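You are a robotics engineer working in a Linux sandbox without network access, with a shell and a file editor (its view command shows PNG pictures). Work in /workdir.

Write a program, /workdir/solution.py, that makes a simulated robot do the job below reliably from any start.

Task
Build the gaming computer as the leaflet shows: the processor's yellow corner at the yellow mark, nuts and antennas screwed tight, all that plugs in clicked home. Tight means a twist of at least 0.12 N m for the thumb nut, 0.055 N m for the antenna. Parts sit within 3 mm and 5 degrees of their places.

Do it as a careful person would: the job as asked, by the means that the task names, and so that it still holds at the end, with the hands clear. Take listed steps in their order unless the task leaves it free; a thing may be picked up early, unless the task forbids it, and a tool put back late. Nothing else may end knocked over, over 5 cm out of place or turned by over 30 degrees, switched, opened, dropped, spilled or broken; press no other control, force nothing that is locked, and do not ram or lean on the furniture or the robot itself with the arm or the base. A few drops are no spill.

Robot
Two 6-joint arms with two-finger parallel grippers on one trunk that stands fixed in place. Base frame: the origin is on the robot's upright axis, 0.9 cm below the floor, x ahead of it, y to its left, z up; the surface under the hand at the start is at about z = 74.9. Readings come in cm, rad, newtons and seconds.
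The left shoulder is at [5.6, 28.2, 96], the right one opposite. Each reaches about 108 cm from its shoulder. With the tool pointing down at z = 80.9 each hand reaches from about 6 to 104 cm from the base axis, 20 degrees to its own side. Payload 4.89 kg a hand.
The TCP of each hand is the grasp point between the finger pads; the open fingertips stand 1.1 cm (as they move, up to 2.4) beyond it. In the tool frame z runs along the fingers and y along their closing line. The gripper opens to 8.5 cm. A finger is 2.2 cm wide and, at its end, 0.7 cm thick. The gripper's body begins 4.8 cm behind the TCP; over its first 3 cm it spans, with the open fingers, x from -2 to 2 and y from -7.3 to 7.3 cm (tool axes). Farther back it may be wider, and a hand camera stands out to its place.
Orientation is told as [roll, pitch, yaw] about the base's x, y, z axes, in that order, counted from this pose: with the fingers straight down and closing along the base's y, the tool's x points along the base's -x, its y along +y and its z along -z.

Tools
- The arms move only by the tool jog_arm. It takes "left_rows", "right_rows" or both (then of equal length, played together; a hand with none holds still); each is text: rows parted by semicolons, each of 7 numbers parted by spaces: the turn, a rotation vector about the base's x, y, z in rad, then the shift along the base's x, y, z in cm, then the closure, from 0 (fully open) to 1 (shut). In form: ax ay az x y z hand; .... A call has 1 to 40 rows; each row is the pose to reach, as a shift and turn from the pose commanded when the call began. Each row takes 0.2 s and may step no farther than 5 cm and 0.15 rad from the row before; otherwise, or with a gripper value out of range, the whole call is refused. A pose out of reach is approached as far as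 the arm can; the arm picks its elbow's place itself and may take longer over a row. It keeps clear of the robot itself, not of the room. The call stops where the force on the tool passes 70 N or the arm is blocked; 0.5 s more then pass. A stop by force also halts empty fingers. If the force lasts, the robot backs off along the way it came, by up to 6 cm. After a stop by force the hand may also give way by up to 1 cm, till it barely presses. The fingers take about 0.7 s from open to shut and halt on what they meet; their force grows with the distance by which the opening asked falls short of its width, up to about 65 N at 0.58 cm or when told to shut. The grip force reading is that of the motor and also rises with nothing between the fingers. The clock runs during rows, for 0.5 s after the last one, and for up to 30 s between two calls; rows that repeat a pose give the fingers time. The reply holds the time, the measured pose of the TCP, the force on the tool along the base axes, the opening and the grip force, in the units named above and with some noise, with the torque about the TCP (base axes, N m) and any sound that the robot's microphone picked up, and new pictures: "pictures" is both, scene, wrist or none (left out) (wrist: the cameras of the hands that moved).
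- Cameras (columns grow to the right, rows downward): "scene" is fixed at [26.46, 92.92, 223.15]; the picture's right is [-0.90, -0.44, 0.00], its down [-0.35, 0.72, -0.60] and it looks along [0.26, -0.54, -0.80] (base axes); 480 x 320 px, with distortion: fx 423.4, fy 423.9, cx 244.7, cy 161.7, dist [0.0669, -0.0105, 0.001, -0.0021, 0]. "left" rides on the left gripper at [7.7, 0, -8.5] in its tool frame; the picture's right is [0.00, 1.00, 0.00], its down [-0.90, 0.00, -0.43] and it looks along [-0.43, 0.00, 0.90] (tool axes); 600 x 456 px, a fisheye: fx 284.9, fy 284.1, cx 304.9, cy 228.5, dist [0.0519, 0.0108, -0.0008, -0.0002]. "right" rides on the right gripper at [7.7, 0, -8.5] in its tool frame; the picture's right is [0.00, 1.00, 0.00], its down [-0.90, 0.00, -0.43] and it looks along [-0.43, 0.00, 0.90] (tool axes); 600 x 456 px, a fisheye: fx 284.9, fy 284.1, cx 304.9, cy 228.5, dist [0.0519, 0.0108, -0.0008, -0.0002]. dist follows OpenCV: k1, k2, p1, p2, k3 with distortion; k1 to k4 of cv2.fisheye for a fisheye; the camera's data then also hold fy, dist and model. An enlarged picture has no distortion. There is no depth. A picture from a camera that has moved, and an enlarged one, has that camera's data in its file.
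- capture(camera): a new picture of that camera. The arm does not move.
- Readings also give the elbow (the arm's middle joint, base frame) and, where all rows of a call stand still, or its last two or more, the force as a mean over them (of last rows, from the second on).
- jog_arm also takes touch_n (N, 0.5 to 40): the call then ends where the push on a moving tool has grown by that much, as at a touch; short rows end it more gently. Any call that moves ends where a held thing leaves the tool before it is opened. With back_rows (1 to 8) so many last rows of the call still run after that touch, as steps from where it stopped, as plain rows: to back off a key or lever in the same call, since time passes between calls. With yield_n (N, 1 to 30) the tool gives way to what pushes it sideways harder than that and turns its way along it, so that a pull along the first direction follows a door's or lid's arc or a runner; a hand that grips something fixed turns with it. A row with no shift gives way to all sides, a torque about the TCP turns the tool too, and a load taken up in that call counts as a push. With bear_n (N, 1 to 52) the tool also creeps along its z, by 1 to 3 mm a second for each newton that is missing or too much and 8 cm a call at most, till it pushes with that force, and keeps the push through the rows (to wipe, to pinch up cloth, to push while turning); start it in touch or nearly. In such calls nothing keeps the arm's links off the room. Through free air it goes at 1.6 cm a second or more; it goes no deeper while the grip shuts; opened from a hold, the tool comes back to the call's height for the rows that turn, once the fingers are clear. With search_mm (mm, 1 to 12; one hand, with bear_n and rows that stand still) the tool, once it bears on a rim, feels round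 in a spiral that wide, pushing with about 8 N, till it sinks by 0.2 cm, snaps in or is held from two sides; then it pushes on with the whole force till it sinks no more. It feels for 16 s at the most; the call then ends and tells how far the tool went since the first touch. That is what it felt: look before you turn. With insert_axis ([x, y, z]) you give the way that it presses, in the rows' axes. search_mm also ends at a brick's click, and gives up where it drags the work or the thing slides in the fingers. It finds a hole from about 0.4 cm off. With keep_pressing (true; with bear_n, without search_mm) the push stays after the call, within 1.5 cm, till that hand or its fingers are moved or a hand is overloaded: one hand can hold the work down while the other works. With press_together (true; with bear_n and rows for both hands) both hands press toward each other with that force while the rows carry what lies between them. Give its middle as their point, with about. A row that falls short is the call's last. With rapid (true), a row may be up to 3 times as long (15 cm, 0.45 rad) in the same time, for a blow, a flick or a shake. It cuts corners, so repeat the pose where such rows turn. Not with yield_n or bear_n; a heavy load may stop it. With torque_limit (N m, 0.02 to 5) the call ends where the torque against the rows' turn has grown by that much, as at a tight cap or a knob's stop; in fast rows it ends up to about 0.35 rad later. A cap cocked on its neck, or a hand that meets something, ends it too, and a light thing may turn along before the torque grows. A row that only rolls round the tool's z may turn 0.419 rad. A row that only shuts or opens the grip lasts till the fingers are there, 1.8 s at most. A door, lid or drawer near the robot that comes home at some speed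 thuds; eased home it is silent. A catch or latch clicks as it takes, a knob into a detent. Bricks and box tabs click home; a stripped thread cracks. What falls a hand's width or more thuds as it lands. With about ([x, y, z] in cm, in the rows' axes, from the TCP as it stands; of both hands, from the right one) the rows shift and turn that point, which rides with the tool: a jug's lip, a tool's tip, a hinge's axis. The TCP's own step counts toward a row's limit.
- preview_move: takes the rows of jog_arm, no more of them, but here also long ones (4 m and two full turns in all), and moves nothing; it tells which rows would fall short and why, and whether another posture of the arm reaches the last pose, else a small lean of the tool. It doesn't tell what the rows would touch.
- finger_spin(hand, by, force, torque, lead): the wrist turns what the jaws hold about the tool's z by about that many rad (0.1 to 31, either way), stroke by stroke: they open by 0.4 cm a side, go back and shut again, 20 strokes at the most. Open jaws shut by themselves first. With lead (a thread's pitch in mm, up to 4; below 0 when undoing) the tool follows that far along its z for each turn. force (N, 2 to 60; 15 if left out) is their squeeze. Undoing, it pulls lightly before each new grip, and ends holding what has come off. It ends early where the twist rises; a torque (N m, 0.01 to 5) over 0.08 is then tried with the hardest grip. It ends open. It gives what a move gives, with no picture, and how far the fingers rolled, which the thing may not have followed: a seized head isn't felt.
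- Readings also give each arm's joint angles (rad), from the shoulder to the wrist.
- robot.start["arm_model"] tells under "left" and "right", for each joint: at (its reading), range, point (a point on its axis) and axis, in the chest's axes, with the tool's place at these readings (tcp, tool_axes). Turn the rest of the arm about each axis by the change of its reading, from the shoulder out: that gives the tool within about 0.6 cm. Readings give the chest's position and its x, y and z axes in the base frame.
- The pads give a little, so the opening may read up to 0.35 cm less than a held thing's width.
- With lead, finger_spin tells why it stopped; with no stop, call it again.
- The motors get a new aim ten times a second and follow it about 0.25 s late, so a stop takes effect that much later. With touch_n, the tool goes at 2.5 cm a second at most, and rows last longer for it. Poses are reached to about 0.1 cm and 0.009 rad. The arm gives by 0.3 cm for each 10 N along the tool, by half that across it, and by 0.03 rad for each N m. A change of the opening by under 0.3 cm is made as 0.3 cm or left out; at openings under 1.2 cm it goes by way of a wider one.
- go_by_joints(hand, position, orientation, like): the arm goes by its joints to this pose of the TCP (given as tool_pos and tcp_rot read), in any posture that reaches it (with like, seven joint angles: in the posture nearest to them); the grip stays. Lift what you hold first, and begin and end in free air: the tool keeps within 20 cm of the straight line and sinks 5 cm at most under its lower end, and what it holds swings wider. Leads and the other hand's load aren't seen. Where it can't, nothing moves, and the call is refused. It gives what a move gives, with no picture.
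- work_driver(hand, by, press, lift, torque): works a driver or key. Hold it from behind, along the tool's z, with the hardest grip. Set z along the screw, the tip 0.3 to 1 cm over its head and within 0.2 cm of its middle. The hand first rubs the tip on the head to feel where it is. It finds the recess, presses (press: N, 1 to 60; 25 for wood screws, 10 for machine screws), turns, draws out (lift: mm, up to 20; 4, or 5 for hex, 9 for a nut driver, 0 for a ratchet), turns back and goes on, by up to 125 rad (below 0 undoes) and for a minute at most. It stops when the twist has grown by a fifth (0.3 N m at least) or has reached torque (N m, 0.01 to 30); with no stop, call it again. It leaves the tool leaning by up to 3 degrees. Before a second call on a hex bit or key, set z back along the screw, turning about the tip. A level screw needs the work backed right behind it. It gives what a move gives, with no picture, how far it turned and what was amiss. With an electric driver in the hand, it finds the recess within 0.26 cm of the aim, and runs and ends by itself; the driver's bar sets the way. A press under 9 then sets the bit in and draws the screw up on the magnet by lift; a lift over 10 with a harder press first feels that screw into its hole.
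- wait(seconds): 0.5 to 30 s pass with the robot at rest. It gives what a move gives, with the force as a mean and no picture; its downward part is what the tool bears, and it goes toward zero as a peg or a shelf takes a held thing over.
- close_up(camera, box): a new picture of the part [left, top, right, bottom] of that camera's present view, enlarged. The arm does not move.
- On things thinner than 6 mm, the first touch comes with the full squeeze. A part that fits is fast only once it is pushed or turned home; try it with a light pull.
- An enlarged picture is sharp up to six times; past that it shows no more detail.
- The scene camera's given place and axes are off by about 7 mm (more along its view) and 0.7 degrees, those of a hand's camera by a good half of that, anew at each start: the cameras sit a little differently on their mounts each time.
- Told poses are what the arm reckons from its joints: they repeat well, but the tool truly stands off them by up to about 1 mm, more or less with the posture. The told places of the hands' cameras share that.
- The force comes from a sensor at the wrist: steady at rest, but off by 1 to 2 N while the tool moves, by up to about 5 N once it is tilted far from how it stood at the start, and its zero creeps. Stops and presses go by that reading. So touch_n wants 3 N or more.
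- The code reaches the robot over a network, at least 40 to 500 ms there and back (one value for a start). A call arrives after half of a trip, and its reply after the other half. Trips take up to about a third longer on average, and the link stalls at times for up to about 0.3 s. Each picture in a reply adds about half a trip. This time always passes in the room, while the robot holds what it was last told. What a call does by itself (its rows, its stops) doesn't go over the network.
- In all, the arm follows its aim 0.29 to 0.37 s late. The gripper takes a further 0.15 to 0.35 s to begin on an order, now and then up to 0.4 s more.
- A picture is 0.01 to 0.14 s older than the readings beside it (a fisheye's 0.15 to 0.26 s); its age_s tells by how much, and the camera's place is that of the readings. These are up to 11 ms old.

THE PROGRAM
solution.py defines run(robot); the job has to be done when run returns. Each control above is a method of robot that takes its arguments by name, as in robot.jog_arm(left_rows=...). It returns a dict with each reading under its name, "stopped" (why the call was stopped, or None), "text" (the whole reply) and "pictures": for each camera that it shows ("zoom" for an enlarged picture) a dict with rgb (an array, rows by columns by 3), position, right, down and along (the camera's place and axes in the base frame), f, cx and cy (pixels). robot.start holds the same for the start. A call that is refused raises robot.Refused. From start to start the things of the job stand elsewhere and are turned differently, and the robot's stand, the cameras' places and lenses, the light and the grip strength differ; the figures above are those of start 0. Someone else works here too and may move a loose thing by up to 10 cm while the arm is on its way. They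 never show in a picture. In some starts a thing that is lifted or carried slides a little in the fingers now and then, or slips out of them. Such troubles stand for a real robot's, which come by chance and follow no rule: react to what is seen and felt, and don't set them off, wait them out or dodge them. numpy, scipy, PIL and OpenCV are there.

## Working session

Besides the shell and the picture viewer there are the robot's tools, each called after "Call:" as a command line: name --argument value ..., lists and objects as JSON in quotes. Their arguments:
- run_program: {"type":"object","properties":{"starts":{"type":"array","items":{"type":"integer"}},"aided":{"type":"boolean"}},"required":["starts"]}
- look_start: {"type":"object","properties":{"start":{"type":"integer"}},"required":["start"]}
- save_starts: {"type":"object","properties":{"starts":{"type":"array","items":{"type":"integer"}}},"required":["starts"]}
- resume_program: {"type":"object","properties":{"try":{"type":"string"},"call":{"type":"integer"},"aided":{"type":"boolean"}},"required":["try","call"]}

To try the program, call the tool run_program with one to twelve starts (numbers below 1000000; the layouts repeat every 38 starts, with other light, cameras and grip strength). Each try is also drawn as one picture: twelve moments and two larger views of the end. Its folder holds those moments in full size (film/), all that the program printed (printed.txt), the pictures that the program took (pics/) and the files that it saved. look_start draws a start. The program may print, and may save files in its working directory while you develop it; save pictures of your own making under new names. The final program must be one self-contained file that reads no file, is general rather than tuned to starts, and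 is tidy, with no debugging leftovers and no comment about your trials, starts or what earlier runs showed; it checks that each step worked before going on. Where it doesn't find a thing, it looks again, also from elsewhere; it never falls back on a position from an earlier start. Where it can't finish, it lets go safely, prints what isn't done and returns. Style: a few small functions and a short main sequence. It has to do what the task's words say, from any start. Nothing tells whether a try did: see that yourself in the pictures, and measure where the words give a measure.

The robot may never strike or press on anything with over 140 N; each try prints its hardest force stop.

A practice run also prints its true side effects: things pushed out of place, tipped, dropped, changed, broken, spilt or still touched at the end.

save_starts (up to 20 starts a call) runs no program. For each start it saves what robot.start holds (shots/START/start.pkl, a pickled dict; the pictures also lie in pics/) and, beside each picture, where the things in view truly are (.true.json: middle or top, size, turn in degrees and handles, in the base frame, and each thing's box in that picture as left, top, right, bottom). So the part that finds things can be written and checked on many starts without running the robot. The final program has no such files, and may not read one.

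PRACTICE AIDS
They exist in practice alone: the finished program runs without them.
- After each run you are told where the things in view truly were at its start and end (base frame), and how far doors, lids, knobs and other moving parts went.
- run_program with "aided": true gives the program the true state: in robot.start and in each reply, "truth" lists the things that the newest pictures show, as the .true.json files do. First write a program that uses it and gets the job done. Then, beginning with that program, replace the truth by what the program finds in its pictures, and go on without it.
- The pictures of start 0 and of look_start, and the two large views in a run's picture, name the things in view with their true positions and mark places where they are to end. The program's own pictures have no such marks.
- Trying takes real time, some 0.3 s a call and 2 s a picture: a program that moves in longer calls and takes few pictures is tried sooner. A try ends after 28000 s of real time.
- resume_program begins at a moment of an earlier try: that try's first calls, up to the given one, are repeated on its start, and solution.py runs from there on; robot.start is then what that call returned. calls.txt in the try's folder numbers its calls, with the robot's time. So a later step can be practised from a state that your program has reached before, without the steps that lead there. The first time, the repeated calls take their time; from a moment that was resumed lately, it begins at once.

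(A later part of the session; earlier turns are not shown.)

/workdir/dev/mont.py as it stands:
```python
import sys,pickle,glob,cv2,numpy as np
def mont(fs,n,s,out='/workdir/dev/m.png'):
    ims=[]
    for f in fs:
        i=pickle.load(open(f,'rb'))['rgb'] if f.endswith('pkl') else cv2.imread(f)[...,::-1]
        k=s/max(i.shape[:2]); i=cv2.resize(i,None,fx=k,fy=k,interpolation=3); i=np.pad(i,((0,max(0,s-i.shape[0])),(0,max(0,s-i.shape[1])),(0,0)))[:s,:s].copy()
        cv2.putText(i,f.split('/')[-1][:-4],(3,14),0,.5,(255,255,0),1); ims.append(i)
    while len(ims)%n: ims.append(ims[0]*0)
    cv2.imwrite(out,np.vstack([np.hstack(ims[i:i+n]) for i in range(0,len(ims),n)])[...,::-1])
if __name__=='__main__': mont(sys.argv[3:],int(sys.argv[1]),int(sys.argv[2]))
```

Call:
run_program --starts '[76,77,79,84,85,88,89,92,94,97,100,120]' --aided true

```text
start 76: the program ran to its end; ended at 2052 s after 763 calls; force stops 0; side effects: none; picture: runs/027_start76/film.png
truly, at the start (base frame, cm): computer frame middle [77.7, 2.2, 77.2], turned -90.0 degrees; processor middle [71.6, 38.6, 76.4], turned -93.0 degrees; cooler middle [75.4, 27.0, 77.0], turned -92.0 degrees; thumb nut middle [77.4, 40.4, 77.5], turned -92.0 degrees; cooler fan middle [88.0, 29.7, 76.1], turned -92.0 degrees; antenna middle [90.3, 39.9, 79.6], turned -92.0 degrees; thumb nut middle [77.3, 35.9, 77.5], turned -92.0 degrees; cooler fan middle [87.7, 23.0, 76.1], turned -92.0 degrees; antenna middle [90.2, 35.4, 79.6], turned -92.0 degrees; small heat sink middle [83.8, 37.8, 76.1], turned -92.0 degrees; memory stick middle [76.6, -19.7, 77.3], turned -88.0 degrees; memory stick middle [76.7, -23.6, 77.3], turned -88.0 degrees; power module middle [71.0, -35.4,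 77.0], turned -88.0 degrees; sound card middle [74.8, -35.3, 77.8], turned -88.0 degrees; graphics card middle [95.4, -20.1, 78.5], turned -104.0 degrees; purple drive middle [78.8, -34.7, 80.3], turned -88.0 degrees
truly, at the end (base frame, cm): computer frame middle [77.7, 2.2, 77.2], turned -90.0 degrees; processor middle [81.3, 9.9, 77.4], turned -90.0 degrees; cooler middle [81.2, 10.1, 79.4], turned -90.0 degrees; thumb nut middle [81.2, 5.0, 80.4], turned 138.0 degrees; cooler fan middle [78.4, 10.1, 81.6], turned -90.0 degrees; antenna middle [75.7, 17.1, 82.8], turned 31.0 degrees; thumb nut middle [81.3, 14.9, 80.4], turned -29.0 degrees; cooler fan middle [83.9, 10.0, 81.6], turned -90.0 degrees; antenna middle [86.2, 17.1, 82.8], turned 29.0 degrees; small heat sink middle [72.7, 10.7, 77.9], turned -91.0 degrees; memory stick middle [80.2, 1.4, 78.9], turned -90.0 degrees; memory stick middle [80.2, -1.4, 78.9], turned -90.0 degrees; power module middle [71.9, 0.1, 78.6], turned -90.0 degrees; sound card middle [69.0, -0.3, 79.5], turned -90.0 degrees; graphics card middle [68.8, 10.5, 80.3], turned -90.0 degrees; purple drive middle [76.2, -9.3, 81.7], turned -90.0 degrees
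Trying the processor again: it slipped out of the fingers
Trying the graphics card again: it does not go into its seat
The computer is built.

start 77: the program ran to its end; ended at 2176 s after 782 calls; force stops 0; side effects: none; picture: runs/027_start77/film.png
truly, at the start (base frame, cm): computer frame middle [84.4, 2.6, 76.6], turned -77.0 degrees; processor middle [70.9, 39.2, 75.8], turned -81.0 degrees; cooler middle [76.8, 28.7, 76.5], turned -81.0 degrees; thumb nut middle [76.2, 42.0, 76.9], turned -81.0 degrees; cooler fan middle [88.4, 33.8, 75.5], turned -81.0 degrees; antenna middle [88.8, 43.9, 79.0], turned -81.0 degrees; thumb nut middle [76.9, 37.6, 76.9], turned -81.0 degrees; cooler fan middle [89.4, 27.2, 75.5], turned -81.0 degrees; antenna middle [89.4, 39.6, 79.0], turned -81.0 degrees; small heat sink middle [82.8, 40.8, 75.5], turned -81.0 degrees; memory stick middle [84.3, -21.0, 76.7], turned -82.0 degrees; memory stick middle [84.9, -24.9, 76.7], turned -82.0 degrees; power module middle [80.6, -37.0, 76.5], turned -82.0 degrees; sound card middle [84.3, -36.5, 77.2], turned -82.0 degrees; graphics card middle [101.6, -25.8, 76.8], turned -80.0 degrees; purple drive middle [88.1, -35.5, 79.6], turned -82.0 degrees
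truly, at the end (base frame, cm): computer frame middle [84.3, 2.6, 76.6], turned -76.0 degrees; processor middle [85.9, 10.8, 76.8], turned -76.0 degrees; cooler middle [85.8, 11.0, 78.8], turned -76.0 degrees; thumb nut middle [87.1, 6.1, 79.8], turned -148.0 degrees; cooler fan middle [83.2, 10.3, 80.9], turned -76.0 degrees; antenna middle [78.9, 16.4, 82.1], turned 117.0 degrees; thumb nut middle [84.8, 15.6, 79.8], turned 55.0 degrees; cooler fan middle [88.4, 11.6, 80.9], turned -166.0 degrees; antenna middle [88.9, 18.9, 82.2], turned 120.0 degrees; small heat sink middle [77.6, 9.6, 77.3], turned -76.0 degrees; memory stick middle [87.0, 2.5, 78.2], turned -77.0 degrees; memory stick middle [87.6, -0.2, 78.2], turned -76.0 degrees; power module middle [79.3, -0.8, 78.0], turned -76.0 degrees; sound card middle [76.6, -1.9, 78.8], turned -76.0 degrees; graphics card middle [73.9, 8.5, 79.7], turned -76.0 degrees; purple drive middle [85.7, -8.7, 81.0], turned -76.0 degrees
Trying the first fan again: the first fan is not where it was
The computer is built.

start 79: the program ran to its end; ended at 1799 s after 707 calls; force stops 0; side effects: none; picture: runs/027_start79/film.png
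truly, at the start (base frame, cm): computer frame middle [78.2, 1.3, 75.8], turned 6.0 degrees; processor middle [71.6, 39.0, 74.9], turned -92.0 degrees; cooler middle [75.5, 27.5, 75.6], turned -92.0 degrees; thumb nut middle [77.4, 40.7, 76.0], turned -92.0 degrees; cooler fan middle [87.8, 30.3, 74.6], turned -92.0 degrees; antenna middle [90.2, 40.3, 78.2], turned -92.0 degrees; thumb nut middle [77.2, 36.3, 76.0], turned -92.0 degrees; cooler fan middle [87.6, 23.7, 74.6], turned -92.0 degrees; antenna middle [90.0, 35.9, 78.2], turned -92.0 degrees; small heat sink middle [83.7, 38.4, 74.6], turned -92.0 degrees; memory stick middle [74.8, -24.0, 75.8], turned -91.0 degrees; memory stick middle [74.8, -28.0, 75.8], turned -91.0 degrees; power module middle [68.7, -39.4, 75.6], turned -91.0 degrees; sound card middle [72.4, -39.5, 76.4], turned -91.0 degrees; graphics card middle [96.4, -30.9, 74.6], turned 94.0 degrees; purple drive middle [76.4, -39.0, 78.8], turned -91.0 degrees
truly, at the end (base frame, cm): computer frame middle [78.3, 1.2, 75.8], turned 6.0 degrees; processor middle [70.3, 3.8, 76.0], turned 6.0 degrees; cooler middle [70.2, 3.8, 77.9], turned 6.0 degrees; thumb nut middle [75.1, 4.4, 79.0], turned -60.0 degrees; cooler fan middle [70.5, 1.1, 80.1], turned 6.0 degrees; antenna middle [63.8, -2.4, 81.3], turned 69.0 degrees; thumb nut middle [65.4, 3.3, 78.9], turned 139.0 degrees; cooler fan middle [69.9, 6.4, 80.1], turned 7.0 degrees; antenna middle [62.7, 7.9, 81.3], turned 84.0 degrees; small heat sink middle [70.5, -4.6, 76.4], turned 6.0 degrees; memory stick middle [78.8, 3.8, 77.4], turned 7.0 degrees; memory stick middle [81.5, 4.1, 77.4], turned 7.0 degrees; power module middle [81.1, -4.2, 77.1], turned 7.0 degrees; sound card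 middle [81.8, -7.0, 77.9], turned 7.0 degrees; graphics card middle [71.2, -8.4, 78.8], turned 7.0 degrees; purple drive middle [89.8, 1.1, 80.2], turned 7.0 degrees
Trying the first fan again: it has slid in the fingers
Trying the graphics card again: it has slid in the fingers
The computer is built.

start 84: the program ran to its end; ended at 1775 s after 734 calls; force stops 0; side effects: none; picture: runs/027_start84/film.png
truly, at the start (base frame, cm): computer frame middle [76.7, -1.7, 76.5], turned -152.0 degrees; processor middle [74.4, 37.7, 75.6], turned -103.0 degrees; cooler middle [76.0, 26.0, 76.3], turned -103.0 degrees; thumb nut middle [80.3, 38.3, 76.7], turned -103.0 degrees; cooler fan middle [88.4, 26.5, 75.4], turned -103.0 degrees; antenna middle [92.4, 35.6, 78.8], turned -103.0 degrees; thumb nut middle [79.3, 34.1, 76.7], turned -103.0 degrees; cooler fan middle [87.0, 20.2, 75.4], turned -103.0 degrees; antenna middle [91.4, 31.4, 78.8], turned -103.0 degrees; small heat sink middle [85.9, 34.9, 75.4], turned -103.0 degrees; memory stick middle [71.7, -26.8, 76.6], turned -96.0 degrees; memory stick middle [71.3, -30.7, 76.6], turned -96.0 degrees; power module middle [64.5, -41.2, 76.3], turned -96.0 degrees; sound card middle [68.1, -41.6, 77.1], turned -96.0 degrees; graphics card middle [92.4, -37.3, 75.4], turned 84.0 degrees; purple drive middle [72.0, -41.5, 79.4], turned -96.0 degrees
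truly, at the end (base frame, cm): computer frame middle [76.6, -1.6, 76.5], turned -152.0 degrees; processor middle [84.8, -1.1, 76.7], turned -152.0 degrees; cooler middle [84.8, -1.1, 78.6], turned -152.0 degrees; thumb nut middle [80.6, -3.4, 79.6], turned 84.0 degrees; cooler fan middle [83.5, 1.3, 80.7], turned -152.0 degrees; antenna middle [88.4, 6.8, 81.9], turned 44.0 degrees; thumb nut middle [89.0, 1.1, 79.6], turned -28.0 degrees; cooler fan middle [86.0, -3.4, 80.7], turned -152.0 degrees; antenna middle [93.1, -2.0, 81.9], turned 74.0 degrees; small heat sink middle [81.5, 6.4, 77.1], turned -152.0 degrees; memory stick middle [77.1, -4.2, 78.0], turned -152.0 degrees; memory stick middle [74.8, -5.4, 78.0], turned -152.0 degrees; power module middle [72.2, 2.3, 77.8], turned -152.0 degrees; sound card middle [70.5, 4.5, 78.6], turned -152.0 degrees; graphics card middle [79.6, 9.6, 79.4], turned -152.0 degrees; purple drive middle [66.2, -5.7, 80.8], turned -152.0 degrees
Trying the first memory stick again: it has slid in the fingers
The computer is built.

start 85: the program ran to its end; ended at 1691 s after 691 calls; force stops 0; side effects: none; picture: runs/027_start85/film.png
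truly, at the start (base frame, cm): computer frame middle [82.9, -2.4, 76.1], turned -3.0 degrees; processor middle [73.2, 38.4, 75.3], turned -92.0 degrees; cooler middle [77.1, 27.1, 76.0], turned -92.0 degrees; thumb nut middle [78.9, 40.2, 76.4], turned -92.0 degrees; cooler fan middle [89.3, 29.9, 75.0], turned -92.0 degrees; antenna middle [91.6, 39.8, 78.5], turned -92.0 degrees; thumb nut middle [78.8, 35.8, 76.4], turned -92.0 degrees; cooler fan middle [89.1, 23.3, 75.0], turned -92.0 degrees; antenna middle [91.5, 35.4, 78.5], turned -92.0 degrees; small heat sink middle [85.2, 37.9, 75.0], turned -92.0 degrees; memory stick middle [79.0, -19.3, 76.2], turned -88.0 degrees; memory stick middle [79.1, -23.2, 76.2], turned -88.0 degrees; power module middle [73.6, -34.8, 76.0], turned -88.0 degrees; sound card middle [77.3, -34.7, 76.8], turned -88.0 degrees; graphics card middle [97.8, -29.7, 77.4], turned -110.0 degrees; purple drive middle [81.2, -34.1, 79.1], turned -88.0 degrees
truly, at the end (base frame, cm): computer frame middle [82.7, -2.5, 76.1], turned -3.0 degrees; processor middle [75.3, 1.4, 76.3], turned -3.0 degrees; cooler middle [75.2, 1.3, 78.3], turned -3.0 degrees; thumb nut middle [80.1, 1.2, 79.3], turned -52.0 degrees; cooler fan middle [75.0, -1.4, 80.4], turned -3.0 degrees; antenna middle [68.0, -3.7, 81.6], turned 96.0 degrees; thumb nut middle [70.4, 1.7, 79.3], turned -171.0 degrees; cooler fan middle [75.3, 4.0, 80.4], turned -3.0 degrees; antenna middle [68.5, 6.5, 81.6], turned 94.0 degrees; small heat sink middle [74.2, -6.9, 76.8], turned -2.0 degrees; memory stick middle [83.6, 0.0, 77.7], turned -3.0 degrees; memory stick middle [86.3, -0.1, 77.7], turned -3.0 degrees; power module middle [84.5, -8.2, 77.5], turned -3.0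 degrees; sound card middle [84.8, -11.1, 78.3], turned -3.0 degrees; graphics card middle [74.2, -10.7, 79.2], turned -3.0 degrees; purple drive middle [93.9, -4.4, 80.5], turned -3.0 degrees
Trying the processor again: it slipped out of the fingers
The computer is built.

start 88: the program ran to its end; ended at 1906 s after 744 calls; force stops 0; side effects: none; picture: runs/027_start88/film.png
truly, at the start (base frame, cm): computer frame middle [83.0, 5.9, 77.0], turned 23.0 degrees; processor middle [65.8, 45.4, 76.1], turned -85.0 degrees; cooler middle [71.4, 33.9, 76.8], turned -85.0 degrees; thumb nut middle [71.7, 48.1, 77.3], turned -85.0 degrees; cooler fan middle [84.1, 38.5, 75.8], turned -85.0 degrees; antenna middle [85.2, 49.4, 79.5], turned -85.0 degrees; thumb nut middle [72.1, 43.4, 77.3], turned -85.0 degrees; cooler fan middle [84.8, 31.4, 75.8], turned -85.0 degrees; antenna middle [85.7, 44.7, 79.5], turned -85.0 degrees; small heat sink middle [78.7, 46.4, 75.8], turned -85.0 degrees; memory stick middle [82.2, -14.8, 77.1], turned -80.0 degrees; memory stick middle [83.0, -18.9, 77.1], turned -80.0 degrees; power module middle [78.9, -32.1, 76.8], turned -80.0 degrees; sound card middle [82.9, -31.4, 77.7], turned -80.0 degrees; graphics card middle [106.7, -20.1, 76.6], turned 12.0 degrees; purple drive middle [86.9, -30.1, 80.2], turned -80.0 degrees
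truly, at the end (base frame, cm): computer frame middle [83.0, 5.8, 77.0], turned 23.0 degrees; processor middle [74.0, 6.0, 77.2], turned 23.0 degrees; cooler middle [73.9, 5.9, 79.3], turned 23.0 degrees; thumb nut middle [78.8, 8.1, 80.4], turned -7.0 degrees; cooler fan middle [75.1, 3.3, 81.6], turned 23.0 degrees; antenna middle [69.4, -2.3, 82.9], turned 164.0 degrees; thumb nut middle [69.1, 4.0, 80.4], turned -175.0 degrees; cooler fan middle [72.8, 8.6, 81.6], turned 23.0 degrees; antenna middle [65.0, 7.8, 82.9], turned 161.0 degrees; small heat sink middle [76.9, -2.5, 77.7], turned 23.0 degrees; memory stick middle [82.6, 8.7, 78.7], turned 23.0 degrees; memory stick middle [85.3, 9.8, 78.7], turned 23.0 degrees; power module middle [87.5, 1.1, 78.5], turned 23.0 degrees; sound card middle [89.1, -1.5, 79.3], turned 24.0 degrees; graphics card middle [78.7, -6.2, 80.2], turned 23.0 degrees; purple drive middle [94.7, 9.3, 81.7], turned 23.0 degrees
Trying the teal drive again: it does not go into its seat
The computer is built.

start 89: the program ran to its end; ended at 2209 s after 763 calls; force stops 0; side effects: none; picture: runs/027_start89/film.png
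truly, at the start (base frame, cm): computer frame middle [83.2, -11.9, 76.9], turned -82.0 degrees; processor middle [73.3, 30.7, 76.0], turned -97.0 degrees; cooler middle [76.1, 18.8, 76.7], turned -97.0 degrees; thumb nut middle [79.2, 32.0, 77.2], turned -97.0 degrees; cooler fan middle [88.8, 20.6, 75.7], turned -97.0 degrees; antenna middle [92.0, 30.4, 79.3], turned -97.0 degrees; thumb nut middle [78.7, 27.5, 77.2], turned -97.0 degrees; cooler fan middle [88.0, 13.9, 75.7], turned -97.0 degrees; antenna middle [91.5, 25.9, 79.3], turned -97.0 degrees; small heat sink middle [85.4, 29.0, 75.7], turned -97.0 degrees; memory stick middle [74.6, -34.9, 77.0], turned -89.0 degrees; memory stick middle [74.6, -38.9, 77.0], turned -89.0 degrees; power module middle [68.8, -50.6, 76.7], turned -89.0 degrees; sound card middle [72.6, -50.5, 77.5], turned -89.0 degrees; graphics card middle [100.5, -45.3, 75.8], turned -98.0 degrees; purple drive middle [76.5, -50.0, 79.9], turned -89.0 degrees
truly, at the end (base frame, cm): computer frame middle [83.1, -11.9, 76.9], turned -82.0 degrees; processor middle [85.6, -3.8, 77.1], turned -82.0 degrees; cooler middle [85.5, -3.7, 79.1], turned -82.0 degrees; thumb nut middle [86.3, -8.7, 80.1], turned 70.0 degrees; cooler fan middle [82.8, -4.1, 81.2], turned -82.0 degrees; antenna middle [79.1, 2.5, 82.5], turned 143.0 degrees; thumb nut middle [84.9, 1.1, 80.1], turned -90.0 degrees; cooler fan middle [88.2, -3.3, 81.2], turned -82.0 degrees; antenna middle [89.4, 4.0, 82.5], turned 112.0 degrees; small heat sink middle [77.0, -4.3, 77.5], turned -82.0 degrees; memory stick middle [85.8, -12.4, 78.5], turned -82.0 degrees; memory stick middle [86.2, -15.1, 78.5], turned -82.0 degrees; power module middle [77.7, -14.9,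 78.3], turned -82.0 degrees; sound card middle [74.9, -15.7, 79.0], turned -82.0 degrees; graphics card middle [73.2, -5.0, 80.0], turned -82.0 degrees; purple drive middle [83.4, -23.6, 81.4], turned -82.0 degrees
Trying the heat sink again: the heat sink is not where it was
The computer is built.

start 92: the program ran to its end; ended at 1740 s after 718 calls; force stops 0; side effects: none; picture: runs/027_start92/film.png
truly, at the start (base frame, cm): computer frame middle [82.1, 1.7, 76.8], turned -88.0 degrees; processor middle [67.9, 40.6, 75.9], turned -88.0 degrees; cooler middle [72.7, 28.8, 76.6], turned -88.0 degrees; thumb nut middle [73.8, 42.8, 77.0], turned -88.0 degrees; cooler fan middle [85.5, 32.6, 75.5], turned -88.0 degrees; antenna middle [87.3, 43.2, 79.3], turned -88.0 degrees; thumb nut middle [73.9, 38.1, 77.0], turned -88.0 degrees; cooler fan middle [85.7, 25.5, 75.5], turned -88.0 degrees; antenna middle [87.4, 38.5, 79.3], turned -88.0 degrees; small heat sink middle [80.6, 40.7, 75.5], turned -88.0 degrees; memory stick middle [75.7, -23.9, 76.8], turned -102.0 degrees; memory stick middle [74.9, -27.9, 76.8], turned -102.0 degrees; power module middle [66.3, -38.5, 76.6], turned -102.0 degrees; sound card middle [70.1, -39.3, 77.4], turned -102.0 degrees; graphics card middle [95.4, -36.5, 75.6], turned -100.0 degrees; purple drive middle [74.3, -39.6, 79.9], turned -102.0 degrees
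truly, at the end (base frame, cm): computer frame middle [81.8, 1.8, 76.8], turned -88.0 degrees; processor middle [85.1, 9.9, 77.0], turned -88.0 degrees; cooler middle [85.1, 10.1, 79.0], turned -88.0 degrees; thumb nut middle [85.4, 4.8, 80.1], turned 132.0 degrees; cooler fan middle [82.2, 9.9, 81.3], turned -88.0 degrees; antenna middle [79.1, 17.2, 82.6], turned 167.0 degrees; thumb nut middle [84.9, 15.2, 80.1], turned -37.0 degrees; cooler fan middle [87.9, 10.2, 81.3], turned -88.0 degrees; antenna middle [89.9, 17.6, 82.6], turned 167.0 degrees; small heat sink middle [76.2, 10.3, 77.4], turned -88.0 degrees; memory stick middle [84.5, 1.1, 78.4], turned -88.0 degrees; memory stick middle [84.6, -1.8, 78.4], turned -87.0 degrees; power module middle [75.9, -0.8, 78.2], turned -87.0 degrees; sound card middle [72.9, -1.3, 79.0], turned -88.0 degrees; graphics card middle [72.2, 10.0, 80.0], turned -88.0 degrees; purple drive middle [80.8, -10.3, 81.4], turned -87.0 degrees
Trying the sound card again: it does not go into its seat
The computer is built.

start 94: the program ran to its end; ended at 2160 s after 850 calls; force stops 0; side effects: none; picture: runs/027_start94/film.png
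truly, at the start (base frame, cm): computer frame middle [84.1, 1.2, 76.1], turned -141.0 degrees; processor middle [75.0, 39.7, 75.2], turned -88.0 degrees; cooler middle [79.9, 28.0, 75.9], turned -88.0 degrees; thumb nut middle [80.8, 42.0, 76.4], turned -88.0 degrees; cooler fan middle [92.6, 32.0, 74.9], turned -88.0 degrees; antenna middle [94.2, 42.6, 78.6], turned -88.0 degrees; thumb nut middle [81.0, 37.4, 76.4], turned -88.0 degrees; cooler fan middle [92.9, 25.0, 74.9], turned -88.0 degrees; antenna middle [94.4, 38.0, 78.6], turned -88.0 degrees; small heat sink middle [87.6, 40.0, 74.9], turned -88.0 degrees; memory stick middle [82.5, -23.2, 76.2], turned -88.0 degrees; memory stick middle [82.7, -27.3, 76.2], turned -88.0 degrees; power module middle [77.0, -39.5, 75.9], turned -88.0 degrees; sound card middle [80.9, -39.4, 76.8], turned -88.0 degrees; graphics card middle [96.9, -30.0, 77.7], turned -88.0 degrees; purple drive middle [85.0, -38.7, 79.3], turned -88.0 degrees
truly, at the end (base frame, cm): computer frame middle [83.9, 1.3, 76.1], turned -141.0 degrees; processor middle [92.4, 3.6, 76.3], turned -141.0 degrees; cooler middle [92.4, 3.7, 78.4], turned -141.0 degrees; thumb nut middle [88.5, 0.3, 79.4], turned 62.0 degrees; cooler fan middle [90.6, 5.9, 80.6], turned -141.0 degrees; antenna middle [94.5, 12.7, 81.9], turned 3.0 degrees; thumb nut middle [96.4, 6.8, 79.4], turned -42.0 degrees; cooler fan middle [94.2, 1.5, 80.6], turned -141.0 degrees; antenna middle [101.4, 4.4, 81.9], turned 18.0 degrees; small heat sink middle [87.4, 10.8, 76.8], turned -141.0 degrees; memory stick middle [85.0, -1.3, 77.8], turned -140.0 degrees; memory stick middle [82.7, -3.1, 77.8], turned -140.0 degrees; power module middle [78.4, 4.5, 77.5],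 turned -141.0 degrees; sound card middle [76.2, 6.6, 78.4], turned -141.0 degrees; graphics card middle [84.7, 13.8, 79.3], turned -141.0 degrees; purple drive middle [73.8, -5.1, 80.7], turned -141.0 degrees
Trying the first antenna again: the frame is not where it was
Trying the first antenna again: the frame is not where it was
Trying the first antenna again: the frame is not where it was
The computer is built.

start 97: the program ran to its end; ended at 2706 s after 912 calls; force stops 0; side effects: none; picture: runs/027_start97/film.png
truly, at the start (base frame, cm): computer frame middle [89.0, -7.7, 76.7], turned 71.0 degrees; processor middle [81.1, 32.4, 75.9], turned -101.0 degrees; cooler middle [83.0, 21.2, 76.5], turned -101.0 degrees; thumb nut middle [86.7, 33.2, 77.0], turned -101.0 degrees; cooler fan middle [94.9, 21.9, 75.6], turned -101.0 degrees; antenna middle [98.5, 30.8, 79.0], turned -101.0 degrees; thumb nut middle [85.9, 29.1, 77.0], turned -101.0 degrees; cooler fan middle [93.7, 15.8, 75.6], turned -101.0 degrees; antenna middle [97.7, 26.8, 79.0], turned -101.0 degrees; small heat sink middle [92.3, 30.0, 75.6], turned -101.0 degrees; memory stick middle [75.3, -30.6, 76.8], turned -98.0 degrees; memory stick middle [74.8, -34.3, 76.8], turned -98.0 degrees; power module middle [67.8, -44.2, 76.5], turned -98.0 degrees; sound card middle [71.2, -44.7, 77.3], turned -98.0 degrees; graphics card middle [96.2, -38.5, 75.7], turned 89.0 degrees; purple drive middle [75.0, -44.7, 79.6], turned -98.0 degrees
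truly, at the end (base frame, cm): computer frame middle [88.8, -7.7, 76.7], turned 70.0 degrees; processor middle [83.2, -13.4, 76.9], turned 70.0 degrees; cooler middle [83.2, -13.5, 78.7], turned -110.0 degrees; thumb nut middle [84.8, -9.1, 79.7], turned 106.0 degrees; cooler fan middle [80.8, -12.7, 80.8], turned -110.0 degrees; antenna middle [85.8, -21.4, 81.9], turned 7.0 degrees; thumb nut middle [81.6, -17.8, 79.7], turned -29.0 degrees; cooler fan middle [85.6, -14.4, 80.8], turned -110.0 degrees; antenna middle [76.7, -18.1, 81.9], turned -6.0 degrees; small heat sink middle [90.5, -16.7, 77.3], turned 70.0 degrees; memory stick middle [86.8, -6.2, 78.2], turned 71.0 degrees; memory stick middle [87.6, -3.8, 78.2], turned 70.0 degrees; power module middle [94.5, -7.6, 78.0], turned 70.0 degrees; sound card middle [97.1, -8.2, 78.7], turned -109.0 degrees; graphics card middle [93.9, -17.7, 79.6], turned 70.0 degrees; purple drive middle [93.6, 1.9, 80.8], turned 70.0 degrees
The computer is built.

start 100: the program ran to its end; ended at 2120 s after 718 calls; force stops 0; side effects: none; picture: runs/027_start100/film.png
truly, at the start (base frame, cm): computer frame middle [81.2, -8.5, 75.5], turned 76.0 degrees; processor middle [79.6, 32.2, 74.6], turned -105.0 degrees; cooler middle [80.8, 19.9, 75.4], turned -105.0 degrees; thumb nut middle [85.8, 32.7, 75.8], turned -105.0 degrees; cooler fan middle [93.9, 19.8, 74.3], turned -105.0 degrees; antenna middle [98.5, 29.3, 78.0], turned -105.0 degrees; thumb nut middle [84.6, 28.3, 75.8], turned -105.0 degrees; cooler fan middle [92.1, 13.2, 74.3], turned -105.0 degrees; antenna middle [97.3, 24.9, 78.0], turned -105.0 degrees; small heat sink middle [91.6, 28.8, 74.3], turned -105.0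 degrees; memory stick middle [72.0, -29.1, 75.6], turned -102.0 degrees; memory stick middle [71.2, -33.0, 75.6], turned -102.0 degrees; power module middle [62.9, -43.4, 75.4], turned -102.0 degrees; sound card middle [66.6, -44.1, 76.2], turned -102.0 degrees; graphics card middle [88.3, -49.4, 75.0], turned -102.0 degrees; purple drive middle [70.7, -44.5, 78.6], turned -102.0 degrees
truly, at the end (base frame, cm): computer frame middle [80.9, -8.6, 75.5], turned 75.0 degrees; processor middle [75.4, -15.2, 75.7], turned 75.0 degrees; cooler middle [75.4, -15.3, 77.7], turned 75.0 degrees; thumb nut middle [76.7, -10.3, 78.8], turned -91.0 degrees; cooler fan middle [78.1, -16.0, 80.0], turned -106.0 degrees; antenna middle [78.9, -23.7, 81.2], turned -16.0 degrees; thumb nut middle [74.0, -20.1, 78.8], turned 169.0 degrees; cooler fan middle [72.8, -14.6, 80.0], turned 75.0 degrees; antenna middle [68.7, -20.9, 81.2], turned -80.0 degrees; small heat sink middle [83.6, -18.2, 76.2], turned 75.0 degrees; memory stick middle [78.6, -7.1, 77.2], turned 75.0 degrees; memory stick middle [79.4, -4.4, 77.2], turned 75.0 degrees; power module middle [87.2, -8.0, 76.9], turned 75.0 degrees; sound card middle [90.1, -8.3, 77.7], turned 75.0 degrees; graphics card middle [87.4, -19.0, 78.6], turned 75.0 degrees; purple drive middle [85.4, 2.4, 80.1], turned 75.0 degrees
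The computer is built.

start 120: the program ran to its end; ended at 2476 s after 973 calls; force stops 0; side effects: none; picture: runs/027_start120/film.png
truly, at the start (base frame, cm): computer frame middle [87.7, 15.9, 75.6], turned -155.0 degrees; processor middle [72.6, 50.5, 74.8], turned -80.0 degrees; cooler middle [78.3, 40.5, 75.5], turned -80.0 degrees; thumb nut middle [77.6, 53.2, 75.9], turned -80.0 degrees; cooler fan middle [89.4, 45.5, 74.5], turned -80.0 degrees; antenna middle [89.7, 55.3, 77.9], turned -80.0 degrees; thumb nut middle [78.3, 49.1, 75.9], turned -80.0 degrees; cooler fan middle [90.5, 39.2, 74.5], turned -80.0 degrees; antenna middle [90.4, 51.1, 77.9], turned -80.0 degrees; small heat sink middle [84.0, 52.2, 74.5], turned -80.0 degrees; memory stick middle [88.4, -10.3, 75.7], turned -74.0 degrees; memory stick middle [89.4, -13.9, 75.7], turned -74.0 degrees; power module middle [86.9, -26.0, 75.5], turned -74.0 degrees; sound card middle [90.4, -25.1, 76.2], turned -74.0 degrees; graphics card middle [106.5, -8.0, 75.2], turned -74.0 degrees; purple drive middle [93.9, -23.6, 78.5], turned -74.0 degrees
truly, at the end (base frame, cm): computer frame middle [87.2, 15.9, 75.6], turned -155.0 degrees; processor middle [95.3, 15.9, 75.8], turned -155.0 degrees; cooler middle [95.4, 16.0, 77.7], turned -155.0 degrees; thumb nut middle [91.0, 14.0, 78.7], turned 145.0 degrees; cooler fan middle [94.3, 18.4, 79.8], turned -156.0 degrees; antenna middle [99.2, 23.5, 80.9], turned 81.0 degrees; thumb nut middle [99.6, 17.9, 78.7], turned 61.0 degrees; cooler fan middle [96.4, 13.7, 79.8], turned -155.0 degrees; antenna middle [103.4, 14.6, 80.9], turned 70.0 degrees; small heat sink middle [92.5, 23.5, 76.2], turned -155.0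 degrees; memory stick middle [87.6, 13.4, 77.2], turned -155.0 degrees; memory stick middle [85.2, 12.3, 77.2], turned -155.0 degrees; power module middle [83.1, 20.0, 76.9], turned -155.0 degrees; sound card middle [81.6, 22.3, 77.7], turned -155.0 degrees; graphics card middle [90.8, 26.8, 78.5], turned -156.0 degrees; purple drive middle [76.8, 12.6, 79.9], turned -156.0 degrees
Trying the first antenna again: it does not sit right
The computer is built.
```

```bash
cd /workdir && grep -c leant runs/027*/log.txt | cut -d: -f2 | tr '\n' ' '; for s in 94 120 97; do V=1 python dev/brief.py runs/027_start$s | grep "anten\|nut" | cut -c1-700; done; grep -n "TROUBLE" -B3 runs/027_start94/log.txt | cut -c1-220;  grep -n "TROUBLE" -B4 runs/027_start120/log.txt | cut -c1-220
```

```text
0 0 0 0 0 0 0 0 0 0 0 0 nut 90: L-mount-.92 p4 h.81 p9 h.45 p1 h.44 o[.08 .47 0.] -1 7 1 -2 7 -3 9 4 6 1 1 1 3 4 1 5 0 0 2 2 2 0 -2 6 6 7 26 26 o[.02 -0. 0.]
nut 234: L-mount-.97 p5 h.44 p9 h.44 p1 h.44 o[.07 .42 0.] 1 1 3 0 1 4 0 2 0 2 2 0 4 7 0 6 26 26 o[.02 -0. 0.]
anten 640: L-mount-.79 A(.80 .80) p6 h.66 p9 h.32 p1 h.32 o[.13 .15 .02] **670where it was; S44 S81 o[.17 .32 .01] **685where it was; S75 S77 o[.11 .37 .01] **700where it was; S45 S81 o[.07 .41 0.] -3 -3 -6 5 2 -2 0 -4 5 5 12 6 15 15 o[.04 -0. .01]
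anten 777: L-mount-.97 A(.91 .91) p7 h.77 p7 h.31 p9 h.31 p1 h.32 o[.08 .27 .02] 0 3 0 0 1 0 3 15 15 o[.21 .24 .04] 2160s
nut 72: L-mount-.92 p4 h.47 p9 h.29 p1 h.29 o[.07 .32 0.] -3 3 -1 0 0 0 -2 0 -1 4 0 -1 0 0 1… -1 -2 -1 -1 -1 0 5 4 26 26 o[.01 -.03 0.]
nut 216: L-mount-.99 p4 h.58 p9 h.28 p1 h.28 o[.06 .27 0.] 0 0 -1 -1… -1 0 3 -5 -3 -6 -1 4 9 9 26 26 o[.01 .02 0.]
anten 771: L-mount-.87 p5 h.3 p9 h.3 p1 h.3 o[.07 .31 0.] 1 5 1 3 -1 3 0 1 1 1 0 0 1 0 15 15 o[.27 .22 .05] **868not sit right;
anten 868: L-mount-.97 p4 h.29 p9 h.28 p1 h.28 o[.01 .32 .01] 0 1 0 0… -1 -3 1 0 8 15 2 9 15 12 o[.1 .11 .02] 2476s
nut 89: L-mount-.92 p4 h.37 p9 h.37 p1 h.37 o[.07 .41 0.] 1 3 1 2 0 1 1 0 0… 1 2 3 5 7 26 26 o[.01 -.08 .01]
nut 198: L-mount-.97 p5 h.63 p9 h.42 p1 h.43 o[.05 .41 0.] -2 0 0 -1 -1… 4 3 1 -2 -2 2 9 8 26 26 o[.03 .02 0.]
anten 666: L-mount-.97 p5 h.28 p9 h.28 p1 h.28 o[.09 .15 .01] 1 -1 0 0 -1 1 4 4 3… 3 7 3 4 6 15… 15 o[.02 .08 0.]
anten 784: L-mount-.79 p5 h.74 p5 h.3 p9 h.3 p1 h.31 o[.05 .27 0.] 1 -1 2 0 0 -3 3 1 3 4 3 4 4 4 2 4 3 5 5 4 5 15 15 o[.03 .1 0.] 2705s
882-snap 668
883-669 1586s l 11 [100.5 4.08 93.28] F [.5 1.4 2.] Mz -.16 w 1.97 .0 
884-watch frame .25/.29 .25/.29 [0. 0. 0.] [0. 0. -0.] TRUE [-.13 .14 -.53] tilt 0
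885:TROUBLE 670 first antenna the frame is not where it was
--
898-snap 683
899-684 1660s l 13 [100.35 4.05 93.3] F [.1 1.2 1.5] Mz -.18 w 2.0 .3 
900-watch frame .26/.30 .27/.30 [0. 0. 0.] [0. 0. 0.] TRUE [.07 .02 -.53] tilt 0
901:TROUBLE 685 first antenna the frame is not where it was
--
914-snap 698
915-699 1736s l 18 [100.35 4.1 93.25] F [1. 1.7 1.] Mz -.19 w 2.0 .1 
916-watch frame .27/.30 .28/.32 [0. 0. 0.] [0. 0. 0.] TRUE [.06 -.01 -.53] tilt 0
917:TROUBLE 700 first antenna the frame is not where it was
1133-866 2204s l 2 [102.62 14.26 89.61] F [-.5 .5 -.6] Mz -.08 w 1.92 .1 
1134-watch frame .40/.46 .38/.43 [-.09 -.03 0.] [0. 0. -.1] TRUE [-.08 -.04 -.53] tilt 0
1135-watch first antenna .24/.81 .30/.88 [-.03 -.04 .06] [-1.4 2.8 -0.] TRUE [.06 .06 -.37] tilt 0
1136-offset [.27 .22 .05] True
1137:TROUBLE 868 first antenna it does not sit right
```

```bash
cd /workdir && cat src/f_vision.py; python dev/mont.py 3 560 runs/027_start94/w0670* runs/027_start94/w0700* $(ls runs/027_start120/w086[78]*)
```

```text
# ------------------------------------------------------------------------------------------------------ vision

DIRECTIONS = 8


def hue_plane(rgb):
    """A colour's place in the plane of hue and saturation, and the logarithm of its brightness."""
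    red, green, blue = np.moveaxis(np.asarray(rgb, np.float32), -1, 0)
    value = np.maximum(np.maximum(red, green), blue) + 12
    return np.stack([red - (green + blue) / 2, 0.87 * (green - blue)], -1) / value[..., None], np.log(value)


class View:
    """An enlarged picture from a hand's camera, with the boxes of the arms that may hide things in it."""

    def __init__(self, picture, arm, blockers):
        self.rgb, self.arm, self.blockers = picture["rgb"], arm, blockers
        self.focal, self.middle, self.told = picture["f"], np.array([picture["cx"], picture["cy"]]), camera_pose(picture)
        self.size = np.array(self.rgb.shape[1::-1])
        self.image = cv2.GaussianBlur(np.sqrt(self.rgb.astype(np.float32) + 12), (0, 0), 0.8)
        self.grain = max(0.12, 2 * float(np.median(norm(np.diff(self.image[::4], axis=1)))))

    @property
    def pose(self):
        return self.told @ self.arm.lens

    @property
    def tool(self):
        return self.told @ inv(self.arm.mount)

    def pixels(self, points):
        """Where points, given in the camera's axes, are in the picture."""
        zoom = self.focal / np.maximum(points[..., 2], 1)
        return np.stack([self.middle[axis] + zoom * points[..., axis] for axis in (0, 1)], -1)

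    def shows(self, pixels):
        inside = (pixels > 4) & (pixels < self.size - 5)
        return inside[..., 0] & inside[..., 1]

    def evidence(self):
        """For each named colour and each direction of an edge, how much every pixel speaks for it."""
        hue, light = hue_plane(cv2.GaussianBlur(self.rgb, (0, 0), 0.8))
        layers = []
        for colour in COLOURS.values():
            own_hue, own_light = hue_plane(colour)
            paler = dot(hue - own_hue, own_hue / max(norm(own_hue), 0.2))
            miss = (dot(hue - own_hue, hue - own_hue) - 0.6 * paler ** 2) / 0.13 ** 2 + (light - own_light) ** 2 / 0.5 ** 2
            likely = np.exp(-miss / 2)
            layers.append(np.minimum(np.log(0.35 + 0.65 * likely / min(likely.mean() + 0.01, 0.2)), 1.5))
        slopes = [cv2.Sobel(self.image, -1, *order) / 8 for order in ((1, 0), (0, 1))]
        strength = dot(slopes[0], slopes[0]) + dot(slopes[1], slopes[1])
        for angle in np.arange(DIRECTIONS) * np.pi / DIRECTIONS:
            across = float(np.cos(angle)) * slopes[1] - float(np.sin(angle)) * slopes[0]
            layers.append((dot(across, across) / (strength + 1e-9)) ** 8 * strength / (strength + self.grain ** 2))
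        free = np.ones(self.rgb.shape[:2], np.float32)
        for outline in corners(carry(inv(self.pose), self.blockers)[:, None]):
            if outline[:, 2].min() > 1:
                cv2.fillConvexPoly(free, cv2.convexHull(self.pixels(outline).astype(np.int32)), 0)
        return np.array(layers, np.float32), free

    def softened(self, blur):
        """The evidence at a size that forgives a miss of so many pixels, and the factor that it was shrunk by."""
        layers, free = self.evidence
        shrink, soft = min(1, 1.2 / blur), []
        for index, layer in enumerate(layers):
            if index >= len(COLOURS):
                layer = cv2.dilate(layer, np.ones((2 * round(blur / 2) + 1,) * 2, np.uint8))
                layer = layer - 0.7 * cv2.blur(layer, (int(12 * blur) + 9,) * 2)
            small = cv2.resize(layer * free, None, fx=shrink, fy=shrink, interpolation=cv2.INTER_AREA)
            soft.append(cv2.GaussianBlur(small, (0, 0), 0.8))
        return np.array(soft), shrink

    def crossings(self, pixels, tangents, reach):
        """Across each model edge: the offsets of the picture's edges and their strengths, in half pixels' steps."""
        normals, offsets = tangents[:, ::-1] * [-1, 1], np.arange(-reach - 1, reach + 1.1, 0.5)
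        lines = pixels[:, None] + offsets[:, None] * normals[:, None]
        a, b, c, d = (cv2.remap(self.image, (lines + s * tangents[:, None]).astype(np.float32), None, cv2.INTER_LINEAR,
                                borderMode=cv2.BORDER_REPLICATE) for s in (-3, -1, 1, 3))
        profile, along = (a + b + c + d) / 4, norm(a + b - c - d)[:, 2:-2] / 8
        slope = norm(profile[:, 2:] - profile[:, :-2])
        before, peak, after = slope[:, :-2], slope[:, 1:-1], slope[:, 2:]
        fine = np.clip(0.25 * (before - after) / (before + after - 2 * peak - 1e-6), -0.25, 0.25)
        clear, parallel = (peak ** 2 / (peak ** 2 + other ** 2 + 1e-9) for other in (self.grain, along))
        return offsets[2:-2] + fine, (peak > before) * (peak >= after) * clear * parallel ** 6


def outlined(edges):
    """Which edge samples, given in a camera's axes, are creases that face it or lie on the outline."""
    a, b = dot(edges[..., 0, :], edges[..., 2, :]) < 0, dot(edges[..., 0, :], edges[..., 3, :]) < 0
    bend = dot(edges[..., 2, :], edges[..., 3, :]) / dot(edges[..., 2, :], edges[..., 2, :])
    return np.where((bend > 0.5) & (bend < 0.999), a ^ b, a | b)


def bare(shape):
    """Edge and skin samples without those that the shape itself covers."""
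    axes = shape.cores[:, 1:] / dot(shape.cores[:, 1:], shape.cores[:, 1:])[..., None]

    def outside(points):
        return (abs(np.tensordot(points, axes, (1, 2)) - dot(shape.cores[:, :1], axes)).max(2) > 0.99).all(1)

    open_edges = outside(shape.edges[:, 0] + 0.05 * shape.edges[:, 3])
    open_skin = np.all([outside(shape.skin[:, 0] + d * unit(shape.skin[:, 1])) for d in (0.05, 0.35, 0.7)], 0)
    return shape.edges[open_edges], shape.skin[open_skin], shape.colours[open_skin]


def likeness(views, shape, poses, slack, samples=120):
    """How well the shape's colours and edges fit the pictures at each pose, give or take slack cm."""
    edges, skin, colours = bare(shape)
    area = norm(skin[:, 1])
    area /= np.sqrt((colours[:, None] == colours) @ area)
    chosen = RANDOM.choice(len(skin), samples, p=area / area.sum())
    skin, colours = skin[chosen], np.array([list(COLOURS).index(name) for name in colours[chosen]])
    edges = edges[RANDOM.permutation(len(edges))[:samples]]
    sums = np.zeros((2, 2, len(poses)))
    for view in views:
        local = (inv(view.pose) @ poses).astype(np.float32)
        layers, shrink = view.softened(max(slack * view.focal / np.median(norm(local[:, :3, 3])), 1))

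        def tally(layer, pixels, counts):
            column, row = np.clip((pixels + 0.5) * shrink, 0, np.array(layers.shape[:0:-1]) - 1).astype(int).transpose(2, 0, 1)
            inside = counts & view.shows(pixels)
            return (layers[layer, row, column] * inside).sum(1), (inside.sum(1) + counts.sum(1)) / 2 + 1

        for part in np.array_split(np.arange(len(poses)), len(poses) * samples // 200000 + 1):
            faces, lines = carry(local[part], skin.astype(np.float32)), carry(local[part], edges.astype(np.float32))
            sums[0][:, part] += tally(colours, view.pixels(faces[:, :, 0]), dot(faces[:, :, 0], faces[:, :, 1]) < 0)
            pixels = view.pixels(lines[:, :, 0])
            run = view.pixels(lines[:, :, 0] + 0.1 * lines[:, :, 1]) - pixels
            direction = np.rint(np.arctan2(run[..., 1], run[..., 0]) * DIRECTIONS / np.pi).astype(int) % DIRECTIONS
            sums[1][:, part] += tally(len(COLOURS) + direction, pixels, outlined(lines))
    return sums[0, 0] / sums[0, 1] + 3 * sums[1, 0] / sums[1, 1]


def search(views, shape, poses, jitter, tries=2400, axes=None):
    """The likeliest poses near a coarse set of guesses, best first, with their scores. jitter: how far off a guess
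    may be, as a shift along and a turn about the axes, by default the base's, and a change of size."""
    middle, slack = corners(shape.solids).mean(0), max(jitter[:3])
    scores = likeness(views, shape, poses, slack)
    for share, each in ((1, 40), (0.6, 80), (0.35, 160), (0.2, 300), (0.1, 480)):
        poses = np.repeat(poses[np.resize(np.argsort(-scores), tries // each), None], each, 1)
        change = RANDOM.normal(size=poses.shape[:2] + (7,)) * np.multiply(jitter, share)
        change[:, 0] = 0
        if axes is not None:
            change[..., :6] = change[..., :6] @ np.kron(np.eye(2), axes[:3, :3].T)
        poses = about(poses[..., :3, :3] @ middle + poses[..., :3, 3], change) @ poses
        poses[..., :3, :3] *= 1 + change[..., 6, None, None]
        scores = likeness(views, shape, poses.reshape(-1, 4, 4), 0.6 * share * slack, 300).reshape(len(poses), -1)
        poses, scores = poses[np.arange(len(poses)), scores.argmax(1)], scores.max(1)
    return poses[np.argsort(-scores)], np.sort(scores)[::-1]


def rounded_off(edges, radii, creases):
    """Where edge samples, given in a camera's axes, appear when the edges are rounded."""
    corner, aside = unit(edges[:, 2:]).sum(1), unit(np.cross(edges[:, 0], edges[:, 1]))
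    outward = np.where(creases[:, None], unit(corner), aside * np.sign(dot(aside, corner))[:, None])
    return edges[:, 0] + radii[:, None] * (outward - corner)


def edge_rows(view, shape, blockers, place, nudged):
    """The model's visible edge samples in one picture: pixels, tangents, and how they move with each unknown."""
    edges = carry(place, shape.edges)
    facing = dot(edges[:, :1], edges[:, 2:]) < 0
    crisp = ~facing.all(1) | (shape.radii * view.focal < 5 * edges[:, 0, 2])
    seen = np.nonzero(outlined(edges) & crisp & view.shows(view.pixels(edges[:, 0])) & (edges[:, 0, 2] > 2))[0]
    proud = edges[:, 0] + 0.03 * (edges[:, 2:] * facing[..., None]).sum(1)
    solids = np.concatenate([carry(place, shape.cores), carry(inv(view.pose), blockers)])
    seen = seen[~hidden(proud[seen], np.zeros(3), solids)]
    points, pixels = shape.edges[seen, 0], view.pixels(edges[seen, 0])
    tangents = unit(view.pixels(edges[seen, 0] + 0.01 * edges[seen, 1]) - pixels)
    slopes = np.array([dot(view.pixels(apply(T, points)) - pixels, tangents[:, ::-1] * [-1, 1]) for T in nudged]).T
    doubt = np.hypot(0.7, 0.02 * view.focal / edges[seen, 0, 2])
    return view.pixels(rounded_off(edges[seen], shape.radii[seen], facing[seen].all(1))), tangents, slopes, doubt


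def leverage(slopes):
    """Weights for edge samples, by which the few that alone tell of an unknown count for more."""
    weights = dot(slopes @ inv(slopes.T @ slopes / len(slopes) + np.eye(slopes.shape[1])), slopes) + 1
    return weights / weights.sum()


def settle(offsets, strengths, slopes, doubt, x, starts):
    """From each start, the nearest step of the unknowns that puts the model's edges on the pictures' edges.
    Returns the steps, best first, and the share of the edges that each of them finds."""
    rows, weights, steps = np.arange(len(slopes)), leverage(slopes), starts
    products = (slopes[:, :, None] * slopes[:, None]).reshape(len(slopes), -1)
    for width, kept in ((3, 150), (1.7, 80), (1.2, 40), (0.9, 20)) if len(starts) > 1 else ((1.3, 1), (0.9, 1), (0.9, 1)):
        blur = 2 * width * float(np.median(doubt))
        near, pull = (np.pad(cv2.GaussianBlur(table, (0, 1), blur, borderType=cv2.BORDER_CONSTANT), ((0, 0), (1, 1)))
                      for table in (strengths, strengths * offsets))
        pull, near = pull / (near + 1e-9), np.minimum(2.5 * blur * near, 1)
        for last in (False, False, False, True):
            columns = np.clip(2 * steps @ slopes.T + near.shape[1] / 2, 0, near.shape[1] - 1).astype(int)
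            shares = near[rows, columns] @ weights
            best = np.argsort(0.002 * dot(x + steps, x + steps) - shares)[:kept]
            steps, shares, columns = steps[best], shares[best], columns[best]
            if not last:
                trust = 0.15 * near[rows, columns] / (near[rows, columns] + 0.15) / doubt ** 2
                normal = (trust @ products).reshape(-1, len(x), len(x)) + np.eye(len(x))
                steps = np.linalg.solve(normal, ((trust * pull[rows, columns]) @ slopes - x)[..., None])[..., 0]
    return steps, near[rows, columns] ** 3 @ weights


def fit(sightings, places, sigma):
    """Fits unknowns, each near zero within its sigma, so that model edges lie on the pictures' edges.

    sightings: (view, shape, boxes that may hide it). places(x): each shape's pose in its camera's axes.
    Returns the unknowns and the share of the model's edges that were found."""
    x, nudges = np.zeros(len(sigma)), 0.01 * np.eye(len(sigma))
    for spreads in ((1.2, 0.6, 0.3), (0.5,), ()):
        variants = np.array([places((x + nudge) * sigma) for nudge in nudges])
        rows = [(sighting[0], *edge_rows(*sighting, T, variants[:, n]))
                for n, (sighting, T) in enumerate(zip(sightings, places(x * sigma)))]
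        rows = [row for row in rows if len(row[1])]
        if sum(len(row[1]) for row in rows) < 12:
            return x * sigma, 0.0
        slopes, doubt = 100 * np.vstack([row[3] for row in rows]), np.hstack([row[4] for row in rows])
        reach = int(np.clip(3 * max(spreads, default=0) * np.percentile(norm(slopes), 80), 10, 120))
        offsets, strengths = map(np.vstack, zip(*(row[0].crossings(*row[1:3], reach) for row in rows)))
        steps = np.zeros((1, len(x)))
        for width in spreads:
            jumps = RANDOM.normal(size=(1500, len(x))) * RANDOM.random((1500, 1)) * (RANDOM.random((1500, len(x))) < 0.7)
            starts = np.vstack([steps, steps[RANDOM.integers(len(steps), size=1500)] + 2 * width * jumps])
            some = slice(None, None, len(slopes) // 700 + 1)
            steps = settle(offsets[some], strengths[some], slopes[some], doubt[some], x, starts)[0]
        steps, shares = settle(offsets, strengths, slopes, doubt, x, steps[:1])
        x = x + steps[0]
    return x * sigma, float(shares[0])
```

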